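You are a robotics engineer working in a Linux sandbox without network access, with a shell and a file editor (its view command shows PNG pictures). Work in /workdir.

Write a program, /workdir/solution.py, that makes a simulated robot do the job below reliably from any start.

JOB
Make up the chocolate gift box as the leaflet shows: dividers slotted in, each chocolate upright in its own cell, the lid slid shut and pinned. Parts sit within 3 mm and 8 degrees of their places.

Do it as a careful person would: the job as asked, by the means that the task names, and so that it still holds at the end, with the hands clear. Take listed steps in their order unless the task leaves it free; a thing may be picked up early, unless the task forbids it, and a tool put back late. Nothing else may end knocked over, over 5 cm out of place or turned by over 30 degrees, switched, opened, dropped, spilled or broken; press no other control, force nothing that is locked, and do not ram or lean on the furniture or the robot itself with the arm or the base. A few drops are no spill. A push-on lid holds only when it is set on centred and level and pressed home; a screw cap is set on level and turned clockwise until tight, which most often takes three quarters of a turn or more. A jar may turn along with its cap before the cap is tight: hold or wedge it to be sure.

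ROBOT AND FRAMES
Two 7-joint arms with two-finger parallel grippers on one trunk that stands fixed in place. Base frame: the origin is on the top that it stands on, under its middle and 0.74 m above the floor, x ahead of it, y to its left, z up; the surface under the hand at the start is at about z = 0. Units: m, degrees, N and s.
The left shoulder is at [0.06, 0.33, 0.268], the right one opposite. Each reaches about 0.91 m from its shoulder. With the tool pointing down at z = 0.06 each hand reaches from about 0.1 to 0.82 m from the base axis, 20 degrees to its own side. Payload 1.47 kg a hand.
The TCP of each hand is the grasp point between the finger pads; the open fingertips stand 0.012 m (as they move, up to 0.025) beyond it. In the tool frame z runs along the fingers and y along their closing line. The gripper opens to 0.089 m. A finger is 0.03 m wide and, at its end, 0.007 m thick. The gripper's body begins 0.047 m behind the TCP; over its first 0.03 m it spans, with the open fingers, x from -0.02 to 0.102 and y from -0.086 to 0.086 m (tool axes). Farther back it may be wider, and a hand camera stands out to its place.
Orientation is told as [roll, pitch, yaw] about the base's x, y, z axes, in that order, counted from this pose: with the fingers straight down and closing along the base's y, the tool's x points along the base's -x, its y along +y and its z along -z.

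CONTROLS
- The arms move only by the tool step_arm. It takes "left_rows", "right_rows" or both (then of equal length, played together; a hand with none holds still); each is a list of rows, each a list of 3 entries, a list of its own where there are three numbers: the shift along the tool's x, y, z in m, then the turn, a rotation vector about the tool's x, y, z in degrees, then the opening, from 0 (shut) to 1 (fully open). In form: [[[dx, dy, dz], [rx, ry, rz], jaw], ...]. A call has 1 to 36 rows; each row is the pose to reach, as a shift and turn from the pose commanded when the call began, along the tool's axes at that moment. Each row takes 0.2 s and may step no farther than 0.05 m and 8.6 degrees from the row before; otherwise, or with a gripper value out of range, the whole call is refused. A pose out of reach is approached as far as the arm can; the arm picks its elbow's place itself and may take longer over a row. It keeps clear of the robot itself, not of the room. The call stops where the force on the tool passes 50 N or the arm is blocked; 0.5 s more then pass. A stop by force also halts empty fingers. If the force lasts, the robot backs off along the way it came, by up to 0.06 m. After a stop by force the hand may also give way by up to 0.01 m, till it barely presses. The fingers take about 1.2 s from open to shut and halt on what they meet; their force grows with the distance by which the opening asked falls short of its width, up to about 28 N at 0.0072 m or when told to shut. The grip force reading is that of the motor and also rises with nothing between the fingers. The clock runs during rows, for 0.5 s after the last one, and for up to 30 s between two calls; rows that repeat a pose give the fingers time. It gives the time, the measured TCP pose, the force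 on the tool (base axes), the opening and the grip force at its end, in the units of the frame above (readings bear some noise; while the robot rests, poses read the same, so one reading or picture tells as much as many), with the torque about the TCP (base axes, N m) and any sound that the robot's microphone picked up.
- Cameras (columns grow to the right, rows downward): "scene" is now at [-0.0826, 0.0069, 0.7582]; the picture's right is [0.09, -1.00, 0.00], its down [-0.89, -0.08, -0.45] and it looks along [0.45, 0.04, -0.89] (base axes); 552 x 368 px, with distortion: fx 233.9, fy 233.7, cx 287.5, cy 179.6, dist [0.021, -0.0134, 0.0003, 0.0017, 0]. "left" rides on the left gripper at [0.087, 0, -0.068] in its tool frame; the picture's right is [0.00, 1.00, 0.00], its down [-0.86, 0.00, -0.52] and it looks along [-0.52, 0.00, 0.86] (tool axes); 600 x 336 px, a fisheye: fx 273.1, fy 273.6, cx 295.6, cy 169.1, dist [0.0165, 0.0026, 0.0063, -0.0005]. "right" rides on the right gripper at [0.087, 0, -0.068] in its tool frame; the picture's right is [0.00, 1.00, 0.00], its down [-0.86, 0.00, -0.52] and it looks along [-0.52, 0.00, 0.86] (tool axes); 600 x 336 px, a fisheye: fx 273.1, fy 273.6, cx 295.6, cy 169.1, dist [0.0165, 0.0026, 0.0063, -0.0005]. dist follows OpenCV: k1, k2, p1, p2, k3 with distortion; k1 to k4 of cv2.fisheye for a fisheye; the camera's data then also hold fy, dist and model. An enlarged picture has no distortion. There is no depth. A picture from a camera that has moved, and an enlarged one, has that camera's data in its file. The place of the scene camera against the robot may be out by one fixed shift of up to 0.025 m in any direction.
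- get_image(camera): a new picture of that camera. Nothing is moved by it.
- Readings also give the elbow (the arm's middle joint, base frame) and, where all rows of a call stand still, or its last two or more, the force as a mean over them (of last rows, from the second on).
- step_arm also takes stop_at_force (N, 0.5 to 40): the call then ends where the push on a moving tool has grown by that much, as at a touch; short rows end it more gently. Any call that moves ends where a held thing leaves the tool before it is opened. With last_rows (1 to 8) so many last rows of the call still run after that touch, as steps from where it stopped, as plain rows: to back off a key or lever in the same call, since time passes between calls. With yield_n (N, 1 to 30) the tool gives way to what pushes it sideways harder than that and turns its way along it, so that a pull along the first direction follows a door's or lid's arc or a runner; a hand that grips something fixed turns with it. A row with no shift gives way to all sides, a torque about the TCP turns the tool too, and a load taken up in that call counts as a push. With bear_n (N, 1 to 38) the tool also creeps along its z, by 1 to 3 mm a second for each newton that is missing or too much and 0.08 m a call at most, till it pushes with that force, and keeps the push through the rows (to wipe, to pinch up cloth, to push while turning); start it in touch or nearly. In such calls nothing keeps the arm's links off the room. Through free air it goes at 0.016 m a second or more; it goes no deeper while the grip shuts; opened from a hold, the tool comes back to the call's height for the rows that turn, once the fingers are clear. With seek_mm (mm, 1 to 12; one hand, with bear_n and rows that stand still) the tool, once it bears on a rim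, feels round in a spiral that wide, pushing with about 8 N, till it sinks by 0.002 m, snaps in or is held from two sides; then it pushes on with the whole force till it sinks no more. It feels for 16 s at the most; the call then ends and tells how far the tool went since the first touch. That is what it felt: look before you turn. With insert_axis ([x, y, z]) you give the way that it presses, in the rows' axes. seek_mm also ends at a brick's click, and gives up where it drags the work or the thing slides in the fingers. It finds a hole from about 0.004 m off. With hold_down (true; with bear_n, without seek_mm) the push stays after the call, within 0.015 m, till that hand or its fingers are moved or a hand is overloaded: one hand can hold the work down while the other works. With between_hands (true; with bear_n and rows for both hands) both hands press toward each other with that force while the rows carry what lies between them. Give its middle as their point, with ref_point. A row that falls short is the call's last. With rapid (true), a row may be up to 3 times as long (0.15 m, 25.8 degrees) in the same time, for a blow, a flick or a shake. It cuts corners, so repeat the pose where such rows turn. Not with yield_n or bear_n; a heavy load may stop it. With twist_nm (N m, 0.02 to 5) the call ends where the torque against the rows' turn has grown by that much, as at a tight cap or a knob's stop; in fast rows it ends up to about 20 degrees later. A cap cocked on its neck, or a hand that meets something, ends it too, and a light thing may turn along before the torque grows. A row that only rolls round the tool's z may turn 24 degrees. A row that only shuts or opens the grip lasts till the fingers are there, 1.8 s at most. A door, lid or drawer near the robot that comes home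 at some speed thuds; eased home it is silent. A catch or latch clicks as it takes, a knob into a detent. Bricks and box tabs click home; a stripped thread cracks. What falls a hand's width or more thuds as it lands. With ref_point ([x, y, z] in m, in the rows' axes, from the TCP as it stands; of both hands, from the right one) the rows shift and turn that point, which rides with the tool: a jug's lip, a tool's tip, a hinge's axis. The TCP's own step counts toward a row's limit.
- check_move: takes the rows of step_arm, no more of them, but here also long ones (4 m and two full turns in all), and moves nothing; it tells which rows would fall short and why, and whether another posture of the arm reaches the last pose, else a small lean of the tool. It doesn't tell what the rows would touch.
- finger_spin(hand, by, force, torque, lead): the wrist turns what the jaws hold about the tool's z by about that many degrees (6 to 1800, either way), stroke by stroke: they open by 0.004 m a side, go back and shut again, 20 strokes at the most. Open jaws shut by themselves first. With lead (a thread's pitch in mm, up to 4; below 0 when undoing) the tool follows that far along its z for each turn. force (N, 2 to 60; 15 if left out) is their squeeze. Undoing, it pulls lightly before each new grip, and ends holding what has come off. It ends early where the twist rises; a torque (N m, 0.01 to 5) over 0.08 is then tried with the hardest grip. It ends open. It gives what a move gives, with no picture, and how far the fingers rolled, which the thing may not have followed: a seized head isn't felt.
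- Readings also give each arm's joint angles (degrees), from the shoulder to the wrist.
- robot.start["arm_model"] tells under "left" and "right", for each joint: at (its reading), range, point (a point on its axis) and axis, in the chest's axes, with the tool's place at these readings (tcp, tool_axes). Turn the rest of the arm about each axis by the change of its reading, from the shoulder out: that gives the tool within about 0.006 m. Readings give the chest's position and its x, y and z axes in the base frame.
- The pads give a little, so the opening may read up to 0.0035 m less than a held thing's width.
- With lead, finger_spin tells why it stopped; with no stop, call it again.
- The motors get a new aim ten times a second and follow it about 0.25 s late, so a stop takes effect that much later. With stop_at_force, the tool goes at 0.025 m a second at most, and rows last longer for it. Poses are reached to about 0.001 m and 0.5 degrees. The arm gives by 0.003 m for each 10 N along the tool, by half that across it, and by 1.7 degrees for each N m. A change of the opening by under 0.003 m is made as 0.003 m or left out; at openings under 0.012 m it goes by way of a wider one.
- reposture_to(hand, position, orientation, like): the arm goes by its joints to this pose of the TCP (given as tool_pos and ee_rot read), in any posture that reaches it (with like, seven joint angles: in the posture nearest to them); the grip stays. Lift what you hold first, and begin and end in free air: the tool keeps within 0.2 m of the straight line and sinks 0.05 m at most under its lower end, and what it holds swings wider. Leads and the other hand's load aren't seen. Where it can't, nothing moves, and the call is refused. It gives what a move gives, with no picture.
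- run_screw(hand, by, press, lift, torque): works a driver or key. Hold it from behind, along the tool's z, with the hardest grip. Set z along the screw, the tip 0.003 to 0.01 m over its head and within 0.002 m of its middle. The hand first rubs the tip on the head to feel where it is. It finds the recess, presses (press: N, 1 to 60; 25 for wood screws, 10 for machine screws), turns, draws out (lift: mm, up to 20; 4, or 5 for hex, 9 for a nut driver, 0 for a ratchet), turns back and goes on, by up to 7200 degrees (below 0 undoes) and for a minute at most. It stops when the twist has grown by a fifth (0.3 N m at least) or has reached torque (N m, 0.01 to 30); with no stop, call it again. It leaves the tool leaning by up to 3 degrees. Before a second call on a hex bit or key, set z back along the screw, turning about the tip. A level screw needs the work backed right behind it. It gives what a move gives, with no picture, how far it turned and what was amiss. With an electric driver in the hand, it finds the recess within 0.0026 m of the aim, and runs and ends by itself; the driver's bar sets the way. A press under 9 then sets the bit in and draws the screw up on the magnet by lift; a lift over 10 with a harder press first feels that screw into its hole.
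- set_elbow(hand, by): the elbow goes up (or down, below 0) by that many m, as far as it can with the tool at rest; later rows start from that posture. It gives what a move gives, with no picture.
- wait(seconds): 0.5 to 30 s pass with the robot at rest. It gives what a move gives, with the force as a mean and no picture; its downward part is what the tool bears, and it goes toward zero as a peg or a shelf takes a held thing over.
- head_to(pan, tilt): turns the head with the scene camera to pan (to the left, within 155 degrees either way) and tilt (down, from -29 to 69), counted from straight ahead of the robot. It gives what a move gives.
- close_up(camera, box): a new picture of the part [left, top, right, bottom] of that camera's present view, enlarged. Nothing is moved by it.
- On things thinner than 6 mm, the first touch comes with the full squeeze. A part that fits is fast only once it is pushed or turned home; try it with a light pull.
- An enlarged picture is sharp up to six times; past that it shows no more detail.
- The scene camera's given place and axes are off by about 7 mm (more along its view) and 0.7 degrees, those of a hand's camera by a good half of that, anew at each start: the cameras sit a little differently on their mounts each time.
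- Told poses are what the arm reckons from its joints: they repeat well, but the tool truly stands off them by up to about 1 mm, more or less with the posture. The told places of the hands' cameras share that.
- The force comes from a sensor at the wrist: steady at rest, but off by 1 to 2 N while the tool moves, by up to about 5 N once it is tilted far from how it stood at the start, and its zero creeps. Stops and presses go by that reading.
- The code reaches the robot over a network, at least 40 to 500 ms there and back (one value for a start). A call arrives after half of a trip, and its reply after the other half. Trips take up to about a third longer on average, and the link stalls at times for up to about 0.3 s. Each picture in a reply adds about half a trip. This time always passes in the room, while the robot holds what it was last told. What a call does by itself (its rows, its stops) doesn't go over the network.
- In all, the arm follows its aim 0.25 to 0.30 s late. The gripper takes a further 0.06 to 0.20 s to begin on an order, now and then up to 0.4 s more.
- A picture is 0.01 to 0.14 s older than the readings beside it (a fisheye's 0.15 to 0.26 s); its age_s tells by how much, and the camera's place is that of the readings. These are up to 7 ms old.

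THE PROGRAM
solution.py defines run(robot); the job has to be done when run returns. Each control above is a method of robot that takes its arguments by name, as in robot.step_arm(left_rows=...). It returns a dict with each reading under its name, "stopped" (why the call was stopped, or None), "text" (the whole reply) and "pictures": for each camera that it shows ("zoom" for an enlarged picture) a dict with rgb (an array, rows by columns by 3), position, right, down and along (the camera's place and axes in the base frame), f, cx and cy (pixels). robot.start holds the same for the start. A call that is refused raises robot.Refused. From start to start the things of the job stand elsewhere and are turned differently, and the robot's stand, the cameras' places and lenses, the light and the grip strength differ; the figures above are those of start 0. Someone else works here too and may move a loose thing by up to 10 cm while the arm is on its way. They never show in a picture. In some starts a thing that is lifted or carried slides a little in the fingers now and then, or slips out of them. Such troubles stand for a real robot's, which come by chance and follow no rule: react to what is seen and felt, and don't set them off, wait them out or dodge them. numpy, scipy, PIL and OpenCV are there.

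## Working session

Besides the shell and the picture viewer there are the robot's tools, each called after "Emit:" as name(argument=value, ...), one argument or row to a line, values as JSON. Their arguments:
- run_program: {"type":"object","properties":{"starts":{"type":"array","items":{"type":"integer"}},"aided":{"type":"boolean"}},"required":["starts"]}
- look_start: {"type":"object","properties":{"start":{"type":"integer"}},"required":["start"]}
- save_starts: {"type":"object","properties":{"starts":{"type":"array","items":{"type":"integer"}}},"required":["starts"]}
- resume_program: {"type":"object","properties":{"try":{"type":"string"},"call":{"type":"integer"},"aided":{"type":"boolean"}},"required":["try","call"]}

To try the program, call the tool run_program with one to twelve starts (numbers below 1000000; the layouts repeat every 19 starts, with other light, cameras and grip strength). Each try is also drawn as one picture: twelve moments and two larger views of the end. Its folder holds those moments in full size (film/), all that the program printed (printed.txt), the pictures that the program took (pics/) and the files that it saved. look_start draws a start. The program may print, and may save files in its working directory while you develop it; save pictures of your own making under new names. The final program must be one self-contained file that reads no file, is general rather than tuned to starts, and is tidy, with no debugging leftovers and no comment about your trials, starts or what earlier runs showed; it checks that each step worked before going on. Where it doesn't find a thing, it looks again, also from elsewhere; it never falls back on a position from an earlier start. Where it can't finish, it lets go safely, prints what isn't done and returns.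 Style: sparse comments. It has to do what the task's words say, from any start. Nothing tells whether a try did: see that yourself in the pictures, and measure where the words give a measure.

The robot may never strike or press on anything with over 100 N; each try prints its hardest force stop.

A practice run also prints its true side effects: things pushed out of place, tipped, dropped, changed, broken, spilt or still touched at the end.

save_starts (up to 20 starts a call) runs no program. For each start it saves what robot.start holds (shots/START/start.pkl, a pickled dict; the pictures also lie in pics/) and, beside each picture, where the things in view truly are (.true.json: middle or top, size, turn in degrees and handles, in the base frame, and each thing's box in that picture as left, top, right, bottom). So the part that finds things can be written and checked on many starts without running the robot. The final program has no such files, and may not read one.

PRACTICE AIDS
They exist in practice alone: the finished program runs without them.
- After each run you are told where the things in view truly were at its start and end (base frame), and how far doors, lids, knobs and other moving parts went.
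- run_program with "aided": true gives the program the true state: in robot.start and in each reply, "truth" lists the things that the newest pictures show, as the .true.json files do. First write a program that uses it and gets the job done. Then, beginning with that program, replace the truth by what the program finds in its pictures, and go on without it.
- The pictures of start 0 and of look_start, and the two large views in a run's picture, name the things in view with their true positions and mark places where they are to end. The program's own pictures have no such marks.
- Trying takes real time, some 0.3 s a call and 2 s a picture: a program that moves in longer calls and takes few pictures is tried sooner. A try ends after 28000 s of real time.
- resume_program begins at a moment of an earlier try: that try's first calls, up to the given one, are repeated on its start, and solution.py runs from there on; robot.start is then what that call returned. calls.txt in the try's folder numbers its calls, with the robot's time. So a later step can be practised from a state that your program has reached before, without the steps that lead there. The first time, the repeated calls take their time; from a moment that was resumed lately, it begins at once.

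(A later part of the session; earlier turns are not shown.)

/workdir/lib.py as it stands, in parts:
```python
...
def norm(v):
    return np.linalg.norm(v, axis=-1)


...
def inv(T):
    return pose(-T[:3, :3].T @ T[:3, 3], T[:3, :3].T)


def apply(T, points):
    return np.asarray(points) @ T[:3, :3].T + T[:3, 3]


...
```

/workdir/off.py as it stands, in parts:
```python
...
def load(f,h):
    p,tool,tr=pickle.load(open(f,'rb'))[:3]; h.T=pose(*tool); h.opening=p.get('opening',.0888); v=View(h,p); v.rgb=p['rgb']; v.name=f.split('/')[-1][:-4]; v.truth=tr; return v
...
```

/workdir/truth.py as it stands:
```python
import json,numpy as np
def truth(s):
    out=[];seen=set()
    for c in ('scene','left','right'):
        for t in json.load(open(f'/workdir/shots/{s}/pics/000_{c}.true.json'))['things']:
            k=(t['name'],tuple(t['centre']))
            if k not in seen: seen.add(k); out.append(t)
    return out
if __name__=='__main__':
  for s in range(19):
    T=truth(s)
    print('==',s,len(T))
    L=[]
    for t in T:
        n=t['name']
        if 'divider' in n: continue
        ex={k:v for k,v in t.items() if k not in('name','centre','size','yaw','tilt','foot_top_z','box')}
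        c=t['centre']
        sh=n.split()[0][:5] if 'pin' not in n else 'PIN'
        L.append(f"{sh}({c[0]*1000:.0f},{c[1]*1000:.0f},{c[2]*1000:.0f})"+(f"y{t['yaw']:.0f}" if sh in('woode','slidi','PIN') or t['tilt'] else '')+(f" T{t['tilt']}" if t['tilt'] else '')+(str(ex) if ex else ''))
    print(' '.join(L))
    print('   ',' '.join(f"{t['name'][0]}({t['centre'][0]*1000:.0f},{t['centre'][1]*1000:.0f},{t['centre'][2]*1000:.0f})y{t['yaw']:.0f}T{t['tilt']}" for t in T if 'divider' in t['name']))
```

```bash
cd /workdir && cat src/60_handle.py src/dbg0.py src/e9.py build.sh lg.sh off.py vw.py vt.py
```

```text
# ---------------------------------------------------------------- handling things

HOVER = 0.05
NEARLY = (2 * MM, 2 * MM, 1.5 * MM, 0.5, 0.5, 1)
STANDING = (2 * MM, 2 * MM, 0.1 * MM, 0.2, 0.05, 1)


def moved_with(T, old, new):
    return new @ inv(old) @ T


class Grips:
    """Tool poses in a thing's frame that have a point of it between the fingers: aside from their middle, at a depth from their tips."""

    def __init__(self, point, width, yaws, leans=(0,), asides=(0,), depths=(0,)):
        turns = np.array([pose(point, tool_axes(yaw, lean)) for yaw in yaws for lean in leans])
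        slides = np.array([pose((-aside * MM, 0, depth * MM - fingertip(width))) for aside in asides for depth in depths])
        self.poses, self.width = (turns[:, None] @ slides).reshape(-1, 4, 4), width
        self.yaw, self.lean, self.aside, self.depth = np.array(list(itertools.product(yaws, leans, asides, depths)), float).T
        self.costs = np.zeros(len(self.poses))


class Handler(Finder):
    """Takes things up and puts them down."""

    def refit(self, views, thing, spread=NEARLY, screens=(), reach=3 * MM, shifts=((0, 0, 0),), least=0.45):
        fits = [fit_edges(views, thing.shape, thing.T @ pose(shift), spread, reach, screens) for shift in shifts]
        T, share = max(fits, key=lambda fit: fit[1] - 10 * norm(offset(thing.T, fit[0])[:3]))
        note("refit", thing.kind.name, mm(inv(thing.T) @ T), round(share, 2))
        if share < least:
            raise Setback(f"the {thing.kind.name} is not where it should be")
        thing.T = T

    def crowding(self, poses, gap, without=()):
        """A cost for how near the open hand comes to other things at these poses."""
        costs = np.full(len(poses), np.inf)
        free = np.flatnonzero((poses[:, 2, 2] < -0.4) & (abs(poses[:, 2, 1]) < 0.55))
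        for margin, cost in ((1.5 * MM, 4), (4 * MM, 1.5), (9 * MM, 0)):
            free = free[self.hand_clear(poses[free], gap, margin, MM, without)]
            costs[free] = cost + 6 * abs(poses[free, 2, 1])
        return costs

    def approach(self, thing, choices, play=9 * MM):
        """Takes an open hand above the thing; returns the hand, its grip and the width, from the first of the choices that allows it."""
        for grips in choices:
            poses = thing.T @ grips.poses
            costs = grips.costs + self.crowding(poses, grips.width + play, [thing, *self.room.all(RACK_FULL)[:thing.kind in DIVIDERS]])
            for hand in self.hands_for(thing.middle):
                with contextlib.suppress(NoWay):
                    k = self.reach(hand, poses, costs, HOVER, grips.width + play)
                    hand.rest()
                    note("approach", thing.kind.name, hand.side, grips.yaw[k], grips.lean[k], grips.aside[k], grips.depth[k], "cost %.1f" % costs[k])
                    return hand, grips.poses[k], grips.width
        raise Setback(f"neither hand can get at the {thing.kind.name}")

    def lower(self, hand, goal, last=0.015, force=2.5):
        """Goes down to the goal, feeling its way over the last part; returns how much is left."""
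        if hand.aim[2, 3] > goal[2, 3] + last + MM:
            hand.move(raised(goal, last), step=0.015)
        hand.move(goal, step=0.003, stop_at_force=force)
        return hand.T[2, 3] - goal[2, 3] if hand.stopped else 0.0

    def grasp(self, hand, thing, grip, width, squeeze):
        if self.lower(hand, thing.T @ grip, 0.03) > 1.5 * MM:
            raise Setback(f"the fingers met something beside the {thing.kind.name}")
        hand.jaws(max(0.0, width - squeeze), dwell=4)
        note("grasp", thing.kind.name, round(width, 4), hand.opening, hand.squeeze, hand.force)
        if not hand.gap + 1.2 * MM < hand.opening < width + 4 * MM:
            raise Setback(f"the fingers missed the {thing.kind.name}")
        hand.load = Thing(thing.kind, shifted(inv(grip), offset(hand.T, thing.T @ grip)[:3] * (1, 0, 1)))
        self.room.things = [other for other in self.room.things if other is not thing]
        self.lift(hand)

    def lift(self, hand, by=HOVER):
        if hand.move(raised(hand.aim, 0.01), raised(hand.aim, by), step=0.015):
            raise Setback(f"the {hand.side} hand was stopped as it rose")

    def let_go(self, hand, by):
        hand.load = None
        hand.jaws(hand.opening + by, dwell=3)
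        self.lift(hand)

    def free_spots(self, hand, radius):
        """Places on the bare table with room around them, where the hand works easily."""
        room = self.room
        spots = np.array([(x, y, MM) for x in np.arange(0.14, room.high[0] - 0.05, 0.02)
                          for y in np.arange(room.low[1] + 0.1, room.high[1] - 0.1, 0.02)])
        spots = spots[room.headroom(spots, radius) > 0]
        costs = abs(norm((spots - hand.chain.shoulder)[:, :2]) - 0.36) + 0.3 * norm(spots - self.box.middle)
        costs += 0.1 * (room.headroom(spots, radius + 0.025) < 0) + 0.15 * (room.headroom(spots + 0.1 * Z, radius + 0.09) < 0)
        picks = []
        while len(picks) < 6 and np.isfinite(costs).any():
            picks.append(spots[costs.argmin()] * (1, 1, 0))
            costs[norm(spots - picks[-1]) < 0.06] = np.inf
        return picks

    def set_down(self, hand, tilt_cost):
        """Puts a round thing on a free spot, at the tilt that costs least."""
        load, poses, costs = hand.load, [], []
        for lean in range(-40, 66, 5):
            held = Thing(load.kind, pose(axes=tool_axes(0, lean)) @ load.T)
            foot = np.r_[held.middle[:2], apply(held.T, held.shape.points)[:, 2].min()]
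            for drop in (0.3, 2, 4, 6, 9, 12):
                poses.append(pose(drop * MM * Z - foot, tool_axes(0, lean)))
                costs.append(tilt_cost(held.tilt) + drop / 3 + abs(lean) / 40)
        places = np.array([flat_pose(*spot[:2], yaw) for spot in self.free_spots(hand, 0.045) for yaw in range(0, 360, 20)])
        poses = (places.reshape(-1, 1, 4, 4) @ poses).reshape(-1, 4, 4)
        costs = np.add.outer(np.arange(len(places)) / 60, costs).ravel() + self.crowding(poses, hand.opening + 12 * MM)
        goal = poses[self.reach(hand, poses, costs, HOVER)]
        self.lower(hand, goal, 0.03, 2)
        thing = Thing(load.kind, hand.T @ load.T)
        note("set down", mm(thing.T)[:3], "tilt %.0f" % thing.tilt, "drop %.1f" % (apply(thing.T, thing.shape.points)[:, 2].min() * 1e3))
        self.let_go(hand, 12 * MM)
        self.room.things.append(thing)
        return thing
import time, pickle
np.set_printoptions(precision=2, suppress=True, linewidth=200)
_log = open('log.txt', 'w', buffering=1); _t0 = time.time(); SPY = None
def note(*a): _log.write('%4.0f %4.0f ' % (SPY.last['time_s'] if SPY else 0, time.time() - _t0) + ' '.join(str(x) for x in a) + '\n')
def mm(T): return offset(np.eye(4), T) * [1e3, 1e3, 1e3, 1, 1, 1]
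class Spy:
    def __init__(s, robot):
        global SPY
        s.r = robot; s.start = robot.start; s.Refused = robot.Refused; s.truth = robot.start.get('truth'); s.last = robot.start; SPY = s; s.n = 0; s.seen = {}
    def __getattr__(s, n):
        def f(**k):
            try: r = getattr(s.r, n)(**k)
            except s.Refused as e:
                note('REFUSED', n, str(e)[:200], k.get('hand'), np.array(k.get('position', 0)), np.array(k.get('like', 0))); raise
            s.n += 1
            if 'time_s' in r: s.last = r
            if r.get('truth'): s.truth = r['truth']; s.seen.update({(t['name'], tuple(np.round(t['centre'], 2))): t for t in s.truth})
            if r.get('stopped'): note('  stop', n, s.n, r['stopped'].split(';')[0][:110].replace('the force on the tool changed by as much as was asked', 'touch'))
            return r
        return f
_picture = Hand.picture; _count = itertools.count()
def picture(h, *a):
    v = _picture(h, *a); v.number = next(_count)
    rgb = np.uint8(np.clip(np.round(v.rgb), 0, 255))
    pickle.dump(dict(jpg=cv2.imencode('.png', rgb[:, :, ::-1], [cv2.IMWRITE_PNG_COMPRESSION, 1])[1], told=v.told, f=v.f, centre=v.centre, tool=h.T, opening=h.opening, side=h.side,
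                     q=h.q, T=v.T, mount=h.mount, tint=h.table_tint, truth=SPY.truth, call=SPY.n, tag=TAG[0]), open('v%03d.pkl' % v.number, 'wb'))
    return v
Hand.picture = picture; TAG = ['']
_init = View.__init__
def init(v, hand, p): _init(v, hand, p); v.rgb = np.asarray(p['rgb'])
View.__init__ = init
def check(t):
    if not SPY.truth: return
    word = {'lid': 'lid', 'pin': 'pin', 'box': 'box'}.get(t.kind.name, t.kind.name + ('' if 'div' in t.kind.name else ' choc'))
    c = [u for u in SPY.truth if word in u['name'] and 'holder' not in u['name']]
    if c:
        u = min(c, key=lambda u: norm(np.array(u['centre']) - t.middle))
        note('   true-est', t.kind.name, (u['centre'] - t.middle) * 1e3, 'tilt', u['tilt'], round(t.tilt), 'dyaw %.1f' % wrap(u['yaw'] - heading(t.T[:3, 0]), 90) if t.kind not in SMALL else '')
SQUEEZE = 0.0032, 0.005, 0.012
import os, traceback
def run(robot):
    job = Job(Spy(robot)); note(os.getcwd(), robot.start['left_tool_pos'])
    key = round(robot.start['left_tool_pos'][0], 4)
    if key in SUBSETS: STEPS[:] = [STEPS[k] for k in SUBSETS[key]]
    try: job.work()
    except Setback as e: note('GAVE UP', e)
    except Exception: note('CRASH', traceback.format_exc())
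    note('end')
#!/bin/bash
# build.sh [exp.py ...]: concatenates the parts (and experiment overrides) into solution.py
cd /workdir; : > solution.py; first=1
for f in src/[0-9][0-9]_*.py "$@"; do [ $first = 1 ] || printf '\n\n' >> solution.py; first=0; cat $f >> solution.py; done
python3 -m py_compile solution.py && wc -l solution.py
cat src/[0-9][0-9]_*.py > lib.py
#!/bin/bash
# lg.sh run [pattern] : log without the survey lines
grep -vE "^ *[0-9]+ +[0-9]+ (box|leaflet|rack|lid|slab|pin holder|moss|toadstool|acorn|pin|snowdrop|stump) [0-9.]+ \[[^]]*\]$|box_in|slot " runs/$1/log.txt | grep -E "${2:-.}" | sed -E 's/^ *([0-9]+) +[0-9]+ /\1 /; s/  +/ /g' | cut -c1-${3:-170}
from lib import *
import pickle,glob,time,sys
from truth import truth
np.set_printoptions(precision=2,suppress=True,linewidth=180)
class FH:
    def __init__(s): s.mount=np.eye(4); s.white=None; s.q=None; s.E=np.eye(4)
    def error(s,q): return s.E
def load(f,h):
    p,tool,tr=pickle.load(open(f,'rb'))[:3]; h.T=pose(*tool); h.opening=p.get('opening',.0888); v=View(h,p); v.rgb=p['rgb']; v.name=f.split('/')[-1][:-4]; v.truth=tr; return v
def draw(v,items,out=None):
    im=v.rgb[:,:,::-1].copy()
    for T,sh in items:
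        P=apply(T,sh.points); P=P[v.sees(P,[(a,b.blocks) for a,b in items])]
        for p in v.project(P): cv2.circle(im,tuple(np.round(p*16).astype(int)),10,(0,255,0),-1,cv2.LINE_AA,4)
    cv2.imwrite(out or f'/workdir/tmp/fit_{v.name}.png',im)
def mm(T): return offset(np.eye(4),T)*[1e3,1e3,1e3,1,1,1]
import lib
def note(*a): print(*a)
lib.note=note; lib.mm=mm
HANDS={}
def loadv(f,own=True):
    d=pickle.load(open(f,'rb')); h=FH() if own else HANDS.setdefault((f.rsplit('/',1)[0],d['side']),FH())
    h.T=d['tool']; h.opening=d['opening']; h.mount=d['mount']; h.table_tint=d['tint']; h.side=d['side']; T=d['told']; h.q=d.get('q'); h.E=d['T']@inv(T@h.mount) if 'T' in d else np.eye(4)
    rgb=cv2.imdecode(d['jpg'],1)[:,:,::-1]
    v=View(h,dict(rgb=rgb,position=T[:3,3],right=T[:3,0],down=T[:3,1],along=T[:3,2],f=d['f'],cx=d['centre'][0],cy=d['centre'][1]))
    v.tool=h.T; v.opening=h.opening; v.extra=d.get('extra'); v.pads=d.get('pads',np.eye(4)); v.rgb=rgb; v.name=f.split('/')[-1][:-4]; v.truth=d['truth']; v.tag=d['tag']; v.call=d['call']; v.file=f; return v
class Fake:
    class Refused(Exception): pass
    def __init__(s,n): s.start=pickle.load(open(f'/workdir/shots/{n}/start.pkl','rb'))
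# vw.py out cols size run n1 n2 ... : montage of saved views
import sys,pickle,cv2,numpy as np
out,cols,size,run=sys.argv[1],int(sys.argv[2]),int(sys.argv[3]),sys.argv[4]
ims=[]
for a in sys.argv[5:]:
    if not a.lstrip('-').isdigit(): run=a; continue
    import glob
    fs=sorted(glob.glob(f'runs/{run}/v*.pkl')); f=fs[int(a)] if int(a)<0 else f'runs/{run}/v{int(a):03d}.pkl'
    d=pickle.load(open(f,'rb')); i=cv2.imdecode(d['jpg'],1); i=cv2.resize(i,(size,size),interpolation=cv2.INTER_AREA if size<600 else cv2.INTER_CUBIC)
    cv2.putText(i,f[5:-4].replace('start',''),(4,14),0,.45,(0,255,255),1); ims.append(i)
rows=-(-len(ims)//cols); M=np.zeros((size*rows,size*cols,3),np.uint8)
for k,i in enumerate(ims): M[k//cols*size:(k//cols+1)*size,k%cols*size:(k%cols+1)*size]=i
cv2.imwrite(out,M)
# vt.py run t1 t2 : numbers of the views taken between two robot times
import sys,glob,pickle
run=sys.argv[1]; calls=[l.split() for l in open(f'runs/{run}/calls.txt') if 'close_up' in l]
print([(k,float(c[1])) for k,c in enumerate(calls) if float(sys.argv[2])<=float(c[1])<=float(sys.argv[3])])
```

```bash
cd /workdir && cat src/70_job.py
```

```text
# ---------------------------------------------------------------- the job

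IN_HAND = (MM, 0.7 * MM, MM, 0.3, 0.5, 0.5)
LENGTHWISE = np.arange(-4, 4.1, 1.0)[:, None] * MM * X
# How far above its foot the fingertips hold a chocolate, and how far it falls when they stop above the dividers.
HOLD, FALL = 9.5 * MM, 11.3 * MM


def turns_of(T, step):
    return np.array([T @ flat_pose(0, 0, yaw) for yaw in range(0, 360, step)])


def wall_clearance(poses, gap):
    """How far the fingers stay from the box at these tool poses in its frame."""
    points = hand_points(round(gap, 3))[0]
    points = carried(poses, points[points[:, 2] > 0])[:, :, None]
    return norm(points - np.clip(points, *BOX.shape.blocks.swapaxes(0, 1))).min((1, 2))


def level(T):
    """The same pose of a round thing, with its y axis level."""
    return pose(T[:3, 3], rot(heading(T[:3, 2]) * Z) @ rot(angle_between(T[:3, 2], Z) * Y))


class Job(Handler):
    def __init__(self, robot):
        super().__init__(robot)
        self.done = []

    def prepare(self):
        self.find_table()
        self.survey()
        for hand in (self.left, self.right):
            self.calibrate(hand)
        T = self.box.T
        for view in self.views:
            view.locate()
        self.take_stock()
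        self.box.T = T

    def contents(self):
        return [Thing(kind, self.box.T @ place) for kind, place in self.done]

    def find_box(self, hand):
        self.box.T = self.box_in(self.look(hand, self.box.middle, 0.135, 0.3, (0, 12)), self.box.middle)

    def sight_load(self, hand, views, spread, **how):
        """Measures the held thing and the box in the same pictures; returns the thing."""
        held = Thing(hand.load.kind, hand.T @ hand.load.T)
        self.refit(views, held, spread, screens_of([self.box]), **how)
        self.refit(views, self.box, screens=screens_of([held, *self.contents()][held.kind is LID:]))
        hand.load.T = inv(hand.T) @ held.T
        check(held)
        return held

    def check_box(self, hand):
        """Measures all that has been put into the box."""
        diagonal = heading(self.box.T[:3, 0]) + 45
        views = []
        for _ in range(2):
            views.append(self.look(hand, self.box.middle, 0.105, 0.22, (20, 12), lambda eye, side: abs(wrap(side - diagonal, 90)) / 10
                                   + sum(40 * (0.15 - norm(eye - view.eye)) for view in views)))
        self.refit(views, self.box, screens=screens_of(self.contents()))
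        things = self.contents()
        for thing in things:
            spread = (0.5 * MM, 0.5 * MM, 2 * MM, 2, 1, 0.3) if thing.kind in DIVIDERS else (3 * MM, 3 * MM, 0.3 * MM, 1, 1, 0.01)
            T, share = fit_edges(views, thing.shape, thing.T, spread, 2.5 * MM, screens_of([self.box, *(t for t in things if t is not thing)]))
            if thing is things[-1] or len(things) == 13:
                note("CHECK", thing.kind.name, mm(inv(thing.T) @ T), round(share, 2))
                check(thing)

    # Dividers

    def divider_in_rack(self, kind):
        rack = self.room.all(RACK)[0]
        view = self.look(self.hands_for(rack.middle)[0], rack.middle, 0.13, 0.28, (0, 10, 20))
        rack.T = self.spot([view], RACK, range(0, 180, 5), rack.middle)[0].T
        self.refit([view], rack, ON_TABLE)
        run = np.arange(-0.1, 0.1, 0.5 * MM)
        for y in (-0.063, 0.063, -0.021, 0.021):
            there = run[view.shows("tan cream wood", apply(rack.T, run[:, None] * X + (0, y, 0.0286)))]
            note("slot", y, len(there) / 2)
            if abs(len(there) * 0.5 * MM - 2 * kind.shape.points[:, 0].max()) < 4.4 * MM:
                return Thing(kind, flat_pose(*apply(rack.T, (there.mean(), y, 0))[:2], heading(rack.T[:3, 0]), 0.0188))
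        raise Setback(f"no {kind.name} is in the rack")

    def take_divider(self, kind):
        divider = self.divider_in_rack(kind)
        grips = Grips((0, 0, 0), 3 * MM, (0, 180), range(-30, 31, 10), (0,), (0, -2, -4, -6))
        grips.costs = abs(grips.lean) / 3 - grips.depth
        hand, grip, width = self.approach(divider, [grips], 17 * MM)
        self.refit([hand.picture(np.array([0, -0.2, 1]), 25)], divider, STANDING, screens_of(self.room.all(RACK)), 1.5 * MM, LENGTHWISE)
        self.grasp(hand, divider, grip, width, width)
        return hand

    def slot_divider(self, kind, place):
        hand = self.take_divider(kind)
        places = turns_of(place, 180)
        place = places[self.reach(hand, self.box.T @ places @ inv(hand.load.T), above=0.065)]
        hand.rest()

        def sight():
            held = self.sight_load(hand, [hand.picture(np.array([0, -0.07, 1]), 33)], IN_HAND, reach=MM, shifts=LENGTHWISE)
            note("  rel", mm(inv(self.box.T @ place) @ held.T))
            return moved_with(hand.T, held.T, self.box.T @ place)

        hand.move(shifted(sight(), 0.043 * Z), step=0.01)
        goal = sight()
        for k in range(10):
            left = hand.T[2, 3] - goal[2, 3]
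            if k % 2:
                here = hand.T
                hand.move(*[turned(shifted(here, (0.7 + 0.1 * k) * MM * toward(a) - MM * Z), 0.3 * math.sin(a / 35) * Z, here[:3, 3])
                            for a in range(0, 720, 45)], here)
                goal = shifted(here, -left * Z)
            else:
                left += 2 * MM * (k > 0)
                hand.move(shifted(goal, left * Z))
            heights = np.r_[np.arange(left, min(left - 4 * MM, 0.029), -MM), np.arange(min(left - 4 * MM, 0.029), -4 * MM, -1.5 * MM)]
            hand.move(*[shifted(goal, h * Z) for h in heights], stop_at_force=3)
            note("down", k)
            goal = sight()
            if hand.T[2, 3] - goal[2, 3] < 2 * MM:
                break
        else:
            raise Setback(f"the {kind.name} does not go into its slots")
        self.let_go(hand, 8 * MM)
        return hand

    # Chocolates

    def cell_poses(self, place, held, width):
        """Tool poses in the box's frame for letting a chocolate go above its place, and their costs."""
        poses = turns_of(shifted(place, FALL * Z), 5) @ inv(held)
        clearance = wall_clearance(poses, width + 2 * MM)
        return poses, np.where(clearance > 0.3 * MM, np.maximum(0, 5 - clearance / MM), np.inf)

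    def chocolate_grips(self, thing, place):
        """Grips that can put it straight into its cell, then those that can stand it up, then any."""
        shape = thing.shape
        if thing.tilt < 35:
            width = 2 * max(np.interp(HOLD - WAIST, shape.z, shape.r), shape.r[shape.z > HOLD - WAIST].max())
            grips = Grips((HOLD - WAIST) * Z, width, range(0, 360, 10), (0,), (0, -3, 3, -7, 7, -10.5, 10.5))
            for k, aside in enumerate(grips.aside[:7]):
                poses, costs = self.cell_poses(place, inv(grips.poses[k]), width)
                fine = np.isfinite(costs)
                reached = [np.isfinite(self.postures(hand, self.box.T @ poses[fine])[:, 0]) for hand in self.hands]
                grips.costs[grips.aside == aside] = abs(aside) / 4 + min(costs[fine][reached[0] & reached[1]], default=np.inf)
            yield grips
        grips = Grips(-3 * MM * Z, 2 * shape.radius, range(0, 360, 15), range(-180, 180, 5), (0, -5, 5, -9, 9), (4, 7))
        lean = np.clip(grips.lean, -35, 60)
        fall = (15 + grips.aside * np.sign(lean)) * np.sin(np.radians(abs(lean))) + grips.depth * np.cos(np.radians(lean)) - 8
        grips.costs = abs(grips.lean - lean) / 5 + np.maximum(fall, 0) / 3 + abs(grips.aside) / 10 + abs(lean) / 60 - grips.depth / 6
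        yield grips
        for width in (30 * MM, 34 * MM):
            grips = Grips((0, 0, 0), width, range(0, 360, 10), range(-30, 46, 15), (0, -5, 5), (5,))
            grips.poses = inv(thing.T) @ pose(thing.middle) @ grips.poses
            grips.costs = abs(grips.lean) / 30 + abs(np.ptp(grips.poses[:, :3, 1] @ shape.points.T, axis=1) - width) / MM
            yield grips

    def take_round(self, thing, choices, squeeze):
        """Takes up a chocolate or the pin; returns the hand."""
        hand, grip, width = self.approach(thing, choices)
        seen = Thing(thing.kind, thing.T)
        self.refit([hand.picture_of(thing.middle, 0.04)], seen, (2 * MM, 2 * MM, 2 * MM, 1, 1, 0.01), self.screens(thing), least=0.4)
        sight = seen.T[:3, 3] - apply(hand.T, hand.chain.camera[:3, 3])
        change = seen.T[:3, 3] - thing.T[:3, 3]
        thing.T = shifted(thing.T, change - sight * change[2] / sight[2])
        check(thing)
        self.grasp(hand, thing, grip, min(width, np.ptp(thing.shape.points @ grip[:3, 1])), squeeze)
        return hand

    def examine(self, thing):
        for hand in self.hands_for(thing.middle):
            with contextlib.suppress(NoWay):
                self.inspect(hand, thing)
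                thing.T = pose(thing.T[:3, 3]) if thing.tilt < 7 and thing.kind is not PIN else level(thing.T)
                return
        raise Setback(f"neither hand can get a look at the {thing.kind.name}")

    def pack_chocolate(self, kind, place):
        things = self.room.all(kind)
        if not things:
            raise Setback(f"no {kind.name} is to be seen")
        thing = max(things, key=lambda t: sum(self.room.headroom(t.middle[None], r, [t])[0] > 0 for r in (0.02, 0.03, 0.04)))
        steady = math.degrees(math.atan2(kind.shape.r[0], WAIST)) - 12
        for _ in range(5):
            self.examine(thing)
            hand = self.take_round(thing, self.chocolate_grips(thing, place), SQUEEZE[len(self.done) % 3])
            poses, costs = self.cell_poses(place, hand.load.T, hand.opening)
            if hand.load.tilt > 179 and abs(hand.load.T[2, 3] - fingertip(hand.opening) + WAIST - HOLD) < 1.5 * MM and np.isfinite(costs).any():
                break
            thing = self.set_down(hand, lambda tilt: tilt / 5 if tilt < steady else 12 + abs(tilt - 100) / 10)
        else:
            raise Setback(f"the {kind.name} does not stand up")
        goal = poses[self.reach(hand, self.box.T @ poses, costs, HOVER)]
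        hand.rest()
        self.sight_load(hand, [hand.picture(np.array([0, 0.05, 1]), 33)], (2 * MM, 2 * MM, 0.7 * MM, 2, 2, 0.01))
        miss = (place - goal @ hand.load.T)[:3, 3] * (1, 1, 0)
        goals = np.array([shifted(goal, share * miss) for share in np.linspace(1, 0, 6)])
        goal = goals[np.minimum(wall_clearance(goals, hand.opening + 2 * MM), 0.3 * MM).argmax()]
        note("  miss", miss * 1e3, "clear", wall_clearance(goal[None], hand.opening + 2 * MM) * 1e3)
        left = self.lower(hand, self.box.T @ goal, 0.035, 2)
        note("  left", round(left * 1e3, 1), mm(inv(self.box.T @ place) @ hand.T @ hand.load.T)[:3])
        if left > 10 * MM:
            raise Setback(f"the {kind.name} does not go into its cell")
        self.let_go(hand, 2 * MM)
        return hand

    # Lid and pin

    def take_lid(self):
        lid = self.room.all(LID)[0]
        view = self.look(self.hands_for(lid.middle)[0], lid.middle, 0.14, 0.28, (0, 10, 20))
        lid.T = self.spot([view], LID, range(0, 360, 4), lid.middle)[0].T
        self.refit([view], lid, ON_TABLE)
        grips = Grips((PIN_X, 0, 6 * MM), 11.1 * MM, (90, 270), range(-30, 31, 10), (0,), (0, -2, -4, -6))
        grips.costs = abs(grips.lean) / 3 - grips.depth + np.where(15 * np.sin(np.radians(abs(grips.lean))) + grips.depth < 2, 0, np.inf)
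        hand, grip, width = self.approach(lid, [grips], 14 * MM)
        self.refit([hand.picture(np.array([0, -0.1, 1]), 33)], lid, STANDING)
        self.grasp(hand, lid, grip, width, width)
        return hand

    def slide_lid(self, kind, place):
        hand = self.take_lid()
        self.reach(hand, [self.box.T @ place @ inv(hand.load.T)], above=HOVER)
        hand.rest()
        views = [hand.picture_of(apply(hand.T @ hand.load.T, x * X), 0.09) for x in (0.05, -0.04)]
        self.sight_load(hand, views, (MM, MM, MM, 0.5, 1, 0.5))

        def at(out, up=0.0, dip=0.0):
            lid = turned(shifted(place, (out, 0, up)), -dip * Y, (out - 0.0755, 0, LEDGE + up))
            return self.box.T @ lid @ inv(hand.load.T)

        hand.move(at(0.149, HOVER, 2), step=0.02)
        left = self.lower(hand, at(0.149, -1 * MM, 2), 0.008, 1.5)
        note("lid down", left, hand.force, hand.moment)
        for out, up, dip in ((0.14, -0.5, 2), (0.125, 0, 1), (0.1, 0.5, 0), (0.06, 0.5, 0), (0.02, 0.5, 0), (-0.002, 0.5, 0)):
            hand.move(at(out, up * MM, dip), step=0.004, stop_at_force=8, dwell=2)
            note("lid", out, hand.force, hand.moment, mm(inv(self.box.T @ place) @ hand.T @ hand.load.T))
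            hand.picture_of(apply(self.box.T, (0.06, 0, 0.04)), 0.09)
            check(Thing(LID, hand.T @ hand.load.T))
            check(self.box)
        self.let_go(hand, 10 * MM)
        self.room.things.append(Thing(LID, self.box.T @ place))
        return hand

    def set_pin(self, kind, place):
        pin = self.room.all(PIN)[0]
        self.examine(pin)
        grips = Grips(-2 * MM * Z, 18 * MM, range(0, 360, 15), range(-35, 21, 5), (0, -4, 4, -7, 7, -10, 10), (3, 5))
        grips.costs = abs(grips.lean) / 30 + abs(grips.aside) / 5 - grips.depth / 3
        hand = self.take_round(pin, [grips], 6 * MM)
        poses = self.box.T @ turns_of(shifted(place, 9 * MM * Z), 10) @ inv(hand.load.T)
        k = self.reach(hand, poses, self.crowding(poses, hand.opening + 8 * MM), 0.035)
        place = place @ flat_pose(0, 0, 10 * k)
        hand.rest()
        held = self.sight_load(hand, [hand.picture(np.array([0, 0.0, 1]), 33)], (2 * MM, 2 * MM, 2 * MM, 4, 4, 0.01))
        goal = moved_with(hand.T, held.T, self.box.T @ place)
        hand.move(shifted(goal, 0.032 * Z), step=0.01)
        left = self.lower(hand, shifted(goal, 9 * MM * Z), 0.03, 4)
        note("pin left", left, hand.force)
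        hand.picture(Z, 25)
        if left > 6 * MM:
            raise Setback("the pin does not go into its hole")
        self.let_go(hand, 8 * MM)
        hand.jaws(0)
        poses = self.box.T @ place @ Grips(6.8 * MM * Z, 0, range(0, 360, 15)).poses
        goal = poses[self.reach(hand, poses, above=0.04)]
        hand.rest()
        hand.picture(Z, 25)
        check(Thing(PIN, self.box.T @ place))
        for force in (3, 10, 20):
            left = self.lower(hand, shifted(goal, -10 * MM * Z), 0.04, force)
            note("press", force, round(left * 1e3 - 10, 1), hand.force)
        self.lift(hand)
        hand.picture(Z, 25)
        check(Thing(PIN, self.box.T @ place))
        return hand

    def recover(self):
        for hand in self.hands:
            if hand.load and hand.load.kind in SMALL:
                self.lift(hand)
                self.set_down(hand, lambda tilt: 0)
            elif hand.load:
                raise Setback("holding")
            elif hand.T[2, 3] < 0.12:
                self.lift(hand)
        self.survey()
        self.find_box(self.left)

    def work(self):
        self.prepare()
        for kind, place in STEPS:
            step = {LONG: self.slot_divider, SHORT: self.slot_divider, LID: self.slide_lid, PIN: self.set_pin}.get(kind, self.pack_chocolate)
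            for _ in range(3):
                try:
                    note("STEP", kind.name, mm(place)[:2])
                    hand = step(kind, place)
                    if kind not in (LID, PIN):
                        self.done.append((kind, place))
                    self.check_box(hand)
                    break
                except Setback as setback:
                    note("SETBACK", setback)
                    self.recover()
```

```bash
cd /workdir && ls runs | tr '\n' ' '; df -h . | tail -1; cat tmp/d4.py; for r in runs/017*; do echo $r; ./lg.sh ${r#runs/} 'SETBACK|GAVE|CRASH|end$' 140; done
```

```text
002_start1 003_start3 004_start3 006_start3 007_start16 007_start4 007_start9 008_start0 008_start1 008_start10 008_start11 008_start13 008_start14 008_start2 008_start3 008_start5 008_start6 008_start7 008_start8 009_start14 009_start4 010_start14 010_start4 011_start21 011_start23 011_start25 011_start27 011_start28 011_start30 011_start32 011_start33 011_start34 011_start35 012_start0 012_start23 012_start28 012_start35 013_start28 014_start0 014_start23 014_start35 015_start23 015_start33 016_start0 016_start3 016_start5 017_start1 017_start10 017_start15 017_start2 017_start23 017_start28 017_start3 017_start7 017_start8 017_start9 /dev/vda        252G  4.1G   78G   5% /
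import sys; sys.path.insert(0,'/workdir')
from off import *
for run,ns in (('014_start35',(24,25,26,27,28,32,33,34)),('014_start0',(24,25,26))):
  for n in ns:
    v=loadv(f'runs/{run}/v{n:03d}.pkl')
    T=v.tool@inv(pose(axes=tool_axes(0))@pose(-fingertip(3*MM)*Z))
    t0=time.time()
    fits=[fit_edges([v],LONG.shape,T@pose((dx*MM,0,0)),(1*MM,.7*MM,1*MM,.3,.5,.5),1*MM) for dx in (-3,-2,-1,0,1,2,3)]
    F,s=max(fits,key=lambda f:f[1])
    print(run,n,mm(inv(T)@F),[round(f[1],2) for f in fits],round(time.time()-t0,2))
runs/017_start1
463 SETBACK the snowdrop slipped out of the fingers
998 end
runs/017_start10
203 SETBACK the long divider slipped out of the fingers
359 SETBACK the short divider does not go into its slots
359 GAVE UP holding
359 end
runs/017_start15
128 GAVE UP the right camera's pictures of the box disagree
128 end
runs/017_start2
676 SETBACK the acorn slipped out of the fingers
713 SETBACK no acorn is to be seen
744 SETBACK no acorn is to be seen
1073 end
runs/017_start23
255 SETBACK the long divider does not go into its slots
255 GAVE UP holding
255 end
runs/017_start28
422 SETBACK the toadstool is not where it should be
826 SETBACK the acorn slipped out of the fingers
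901 SETBACK the pictures of the acorn disagree
965 SETBACK the acorn slipped out of the fingers
1272 SETBACK neither hand can get at the pin
1306 GAVE UP the box is nowhere to be seen
1306 end
runs/017_start3
588 SETBACK neither hand can get at the moss
729 SETBACK no acorn is to be seen
1168 end
runs/017_start7
574 SETBACK the acorn slipped out of the fingers
896 SETBACK neither hand can get at the pin
921 GAVE UP the box is nowhere to be seen
921 end
runs/017_start8
191 SETBACK the long divider does not go into its slots
191 GAVE UP holding
191 end
runs/017_start9
772 SETBACK the lid slipped out of the fingers
878 SETBACK neither hand can get at the pin
900 GAVE UP the box is nowhere to be seen
900 end
```

```bash
cd /workdir && cat > tmp/r1.py <<'EOF'
import sys; sys.path.insert(0,'/workdir')
from off import *
out=[]
for r in sorted(glob.glob('runs/01[4-7]_*')):
    for f in sorted(glob.glob(r+'/v*.pkl'))[16:70]:
        d=pickle.load(open(f,'rb'))
        if 'T' not in d: continue
        rk=[t for t in d['truth'] or [] if 'rack' in t['name']]
        if not rk: continue
        c=apply(inv(d['T']),np.array(rk[0]['centre']))
        if norm(c[:2])<0.02 and 0.25<c[2]<0.35: out.append(f)
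print(len(out),out)
pickle.dump(out,open('tmp/racks.pkl','wb'))
d=pickle.load(open(out[0],'rb'))
for t in d['truth']: print(t)
EOF
python3 tmp/r1.py
```

```text
0 []Traceback (most recent call last):
  File "/workdir/tmp/r1.py", line 14, in <module>
    d=pickle.load(open(out[0],'rb'))
                       ~~~^^^
IndexError: list index out of range
```

```bash
cd /workdir && python3 -c "
import pickle
d=pickle.load(open('runs/017_start8/v020.pkl','rb'))
for t in d['truth']: print(t)
"; ./lg.sh 017_start8 . 150 | head -30; grep slot runs/017_start8/log.txt
```

```text
{'name': 'wooden chocolate box', 'centre': [0.373, -0.045, 0.023], 'size': [0.16, 0.151, 0.046], 'yaw': -90.0, 'tilt': 0, 'foot_top_z': [0.0, 0.046]}
{'name': 'long divider', 'centre': [0.186, -0.418, 0.019], 'size': [0.144, 0.003, 0.02], 'yaw': -76.0, 'tilt': 0, 'foot_top_z': [0.009, 0.029]}
{'name': 'long divider', 'centre': [0.226, -0.408, 0.019], 'size': [0.144, 0.003, 0.02], 'yaw': -76.0, 'tilt': 0, 'foot_top_z': [0.009, 0.029]}
{'name': 'short divider', 'centre': [0.267, -0.398, 0.019], 'size': [0.135, 0.003, 0.02], 'yaw': -76.0, 'tilt': 0, 'foot_top_z': [0.009, 0.029]}
{'name': 'short divider', 'centre': [0.308, -0.387, 0.019], 'size': [0.135, 0.003, 0.02], 'yaw': -76.0, 'tilt': 0, 'foot_top_z': [0.009, 0.029]}
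{'name': 'moss chocolate', 'centre': [0.309, 0.131, 0.025], 'size': [0.028, 0.028, 0.026], 'yaw': -132.0, 'tilt': 0, 'foot_top_z': [0.012, 0.038]}
{'name': 'toadstool chocolate', 'centre': [0.476, 0.168, 0.014], 'size': [0.028, 0.028, 0.027], 'yaw': 121.0, 'tilt': 0, 'foot_top_z': [0.0, 0.027]}
{'name': 'stump chocolate', 'centre': [0.357, 0.402, 0.012], 'size': [0.029, 0.029, 0.024], 'yaw': -97.0, 'tilt': 0, 'foot_top_z': [0.0, 0.024]}
{'name': 'snowdrop chocolate', 'centre': [0.474, 0.083, 0.014], 'size': [0.028, 0.028, 0.028], 'yaw': -68.0, 'tilt': 0, 'foot_top_z': [0.0, 0.028]}
{'name': 'acorn chocolate', 'centre': [0.205, -0.063, 0.015], 'size': [0.029, 0.029, 0.029], 'yaw': -93.0, 'tilt': 0, 'foot_top_z': [0.0, 0.029]}
{'name': 'moss chocolate', 'centre': [0.322, 0.219, 0.025], 'size': [0.028, 0.028, 0.026], 'yaw': 179.0, 'tilt': 0, 'foot_top_z': [0.012, 0.038]}
{'name': 'toadstool chocolate', 'centre': [0.279, 0.35, 0.014], 'size': [0.028, 0.028, 0.027], 'yaw': -63.0, 'tilt': 0, 'foot_top_z': [0.0, 0.027]}
{'name': 'stump chocolate', 'centre': [0.468, 0.296, 0.012], 'size': [0.029, 0.029, 0.024], 'yaw': -15.0, 'tilt': 0, 'foot_top_z': [0.0, 0.024]}
{'name': 'snowdrop chocolate', 'centre': [0.238, 0.25, 0.014], 'size': [0.028, 0.028, 0.028], 'yaw': -20.0, 'tilt': 0, 'foot_top_z': [0.0, 0.028]}
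{'name': 'sliding lid', 'centre': [0.335, -0.225, 0.009], 'size': [0.156, 0.142, 0.018], 'yaw': -90.0, 'tilt': 0, 'foot_top_z': [0.0, 0.018]}
{'name': 'toadstool lock pin', 'centre': [0.4, 0.374, 0.03], 'size': [0.018, 0.018, 0.048], 'yaw': -16.0, 'tilt': 6, 'foot_top_z': [0.004, 0.055]}
0 /workdir/runs/017_start8 [0.38, 0.2643, 0.3074]
73 cal left [-1.45 -0.41 -5.71 0.1 0.04 -0.28] [ 0. 0.07 -0.06 0.02 0.06 -0.07 0.06] [373.87 -44.04 -89.93] worst 2.2
114 cal right [ 0.23 2.12 -6.19 0.14 -0.21 0.22] [ 0. 0.05 0.02 -0.06 -0.03 0.14 0.08] [372.36 -44.83 -90.06] worst 0.9
114 STEP long divider [ 0. 22.]
124 refit rack [-0.26 0.23 0.22 -0.01 -0.01 0.16] 0.94
130 approach long divider right 180.0 0.0 0.0 0.0 cost 0.0
130 refit long divider [-0.84 0.38 0. -0. -0. -0.05] 0.49
136 grasp long divider 0.003 0.003 24.5 [0.2 0.3 0. ]
141 refit long divider [ 4.71 0.33 -0.17 -0.04 -0.03 -0.12] 0.55
141 refit box [ 0.04 0.1 -0.25 -0.01 0. 0. ] 0.91
141 true-est long divider [-168.14 -366.92 -60.53] tilt 0 0 dyaw 14.2
141 rel [ 3.82 0.33 64.89 0.04 -0.04 -0.1 ]
144 refit long divider [-0.23 0.09 0.03 0.02 -0.02 0.12] 0.49
144 refit box [ 0.17 0.87 0.28 0.1 0. -0.1 ] 0.91
144 true-est long divider [-169.05 -362.9 -38.85] tilt 0 0 dyaw 14.1
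144 rel [ 0.01 0.18 42.88 0.16 -0.06 0.02]
149 stop step_arm 82 stopped in row 15 (right hand): touch
149 down 0
149 refit long divider [ 2.61 0.03 -0.14 -0. 0.01 -0.09] 0.54
149 refit box [-0.29 -0.95 -0.26 -0.1 0.02 0.12] 0.96
149 true-est long divider [-169.71 -365.37 -27.39] tilt 0 0 dyaw 14.1
149 rel [ 2.15 -1.33 31.72 0.06 0.07 -0.09]
155 stop step_arm 85 stopped in row 5 (right hand): touch
155 down 1
155 refit long divider [ 0.8 -0.17 -0.17 0.01 -0.05 0.03] 0.5
155 refit box [-0. 0.17 0.06 0.02 0.02 -0.01] 0.94
155 true-est long divider [-169.89 -366.43 -27. ] tilt 0 0 dyaw 14.3
155 rel [ 3.22 -1.36 31.27 -0.12 0.14 -0.25]
158 stop step_arm 88 stopped in row 6 (right hand): touch
158 down 2
 124  148 slot -0.063 147.5
 191  218 SETBACK the long divider does not go into its slots
```

```bash
cd /workdir && cat > tmp/r1.py <<'EOF'
import sys; sys.path.insert(0,'/workdir')
from off import *
out=[]
for r in sorted(glob.glob('runs/01[4-7]_*')):
    n=int(r.split('start')[1])
    mid=np.mean([t['centre'] for t in pickle.load(open(r+'/v005.pkl','rb'))['truth'] if 'divider' in t['name']],0)
    for f in sorted(glob.glob(r+'/v*.pkl'))[16:70]:
        d=pickle.load(open(f,'rb'))
        if 'T' not in d: continue
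        c=apply(inv(d['T']),mid)
        if norm(c[:2])<0.03 and 0.24<c[2]<0.35: out.append(f)
print(len(out),[f[5:-4] for f in out])
pickle.dump(out,open('tmp/racks.pkl','wb'))
EOF
python3 tmp/r1.py
```

```text
35 ['016_start0/v020', '016_start0/v029', '016_start0/v036', '016_start0/v044', '017_start1/v020', '017_start1/v027', '017_start1/v035', '017_start1/v042', '017_start10/v020', '017_start10/v029', '017_start10/v036', '017_start10/v043', '017_start2/v020', '017_start2/v027', '017_start2/v034', '017_start2/v041', '017_start23/v020', '017_start23/v027', '017_start28/v020', '017_start28/v028', '017_start28/v035', '017_start28/v043', '017_start3/v020', '017_start3/v027', '017_start3/v034', '017_start3/v041', '017_start7/v020', '017_start7/v027', '017_start7/v037', '017_start7/v044', '017_start8/v020', '017_start9/v020', '017_start9/v027', '017_start9/v037', '017_start9/v044']
```

```bash
cd /workdir && python3 vw.py tmp/m.png 2 600 017_start8 20 017_start9 27
```

```text
(no output)
```

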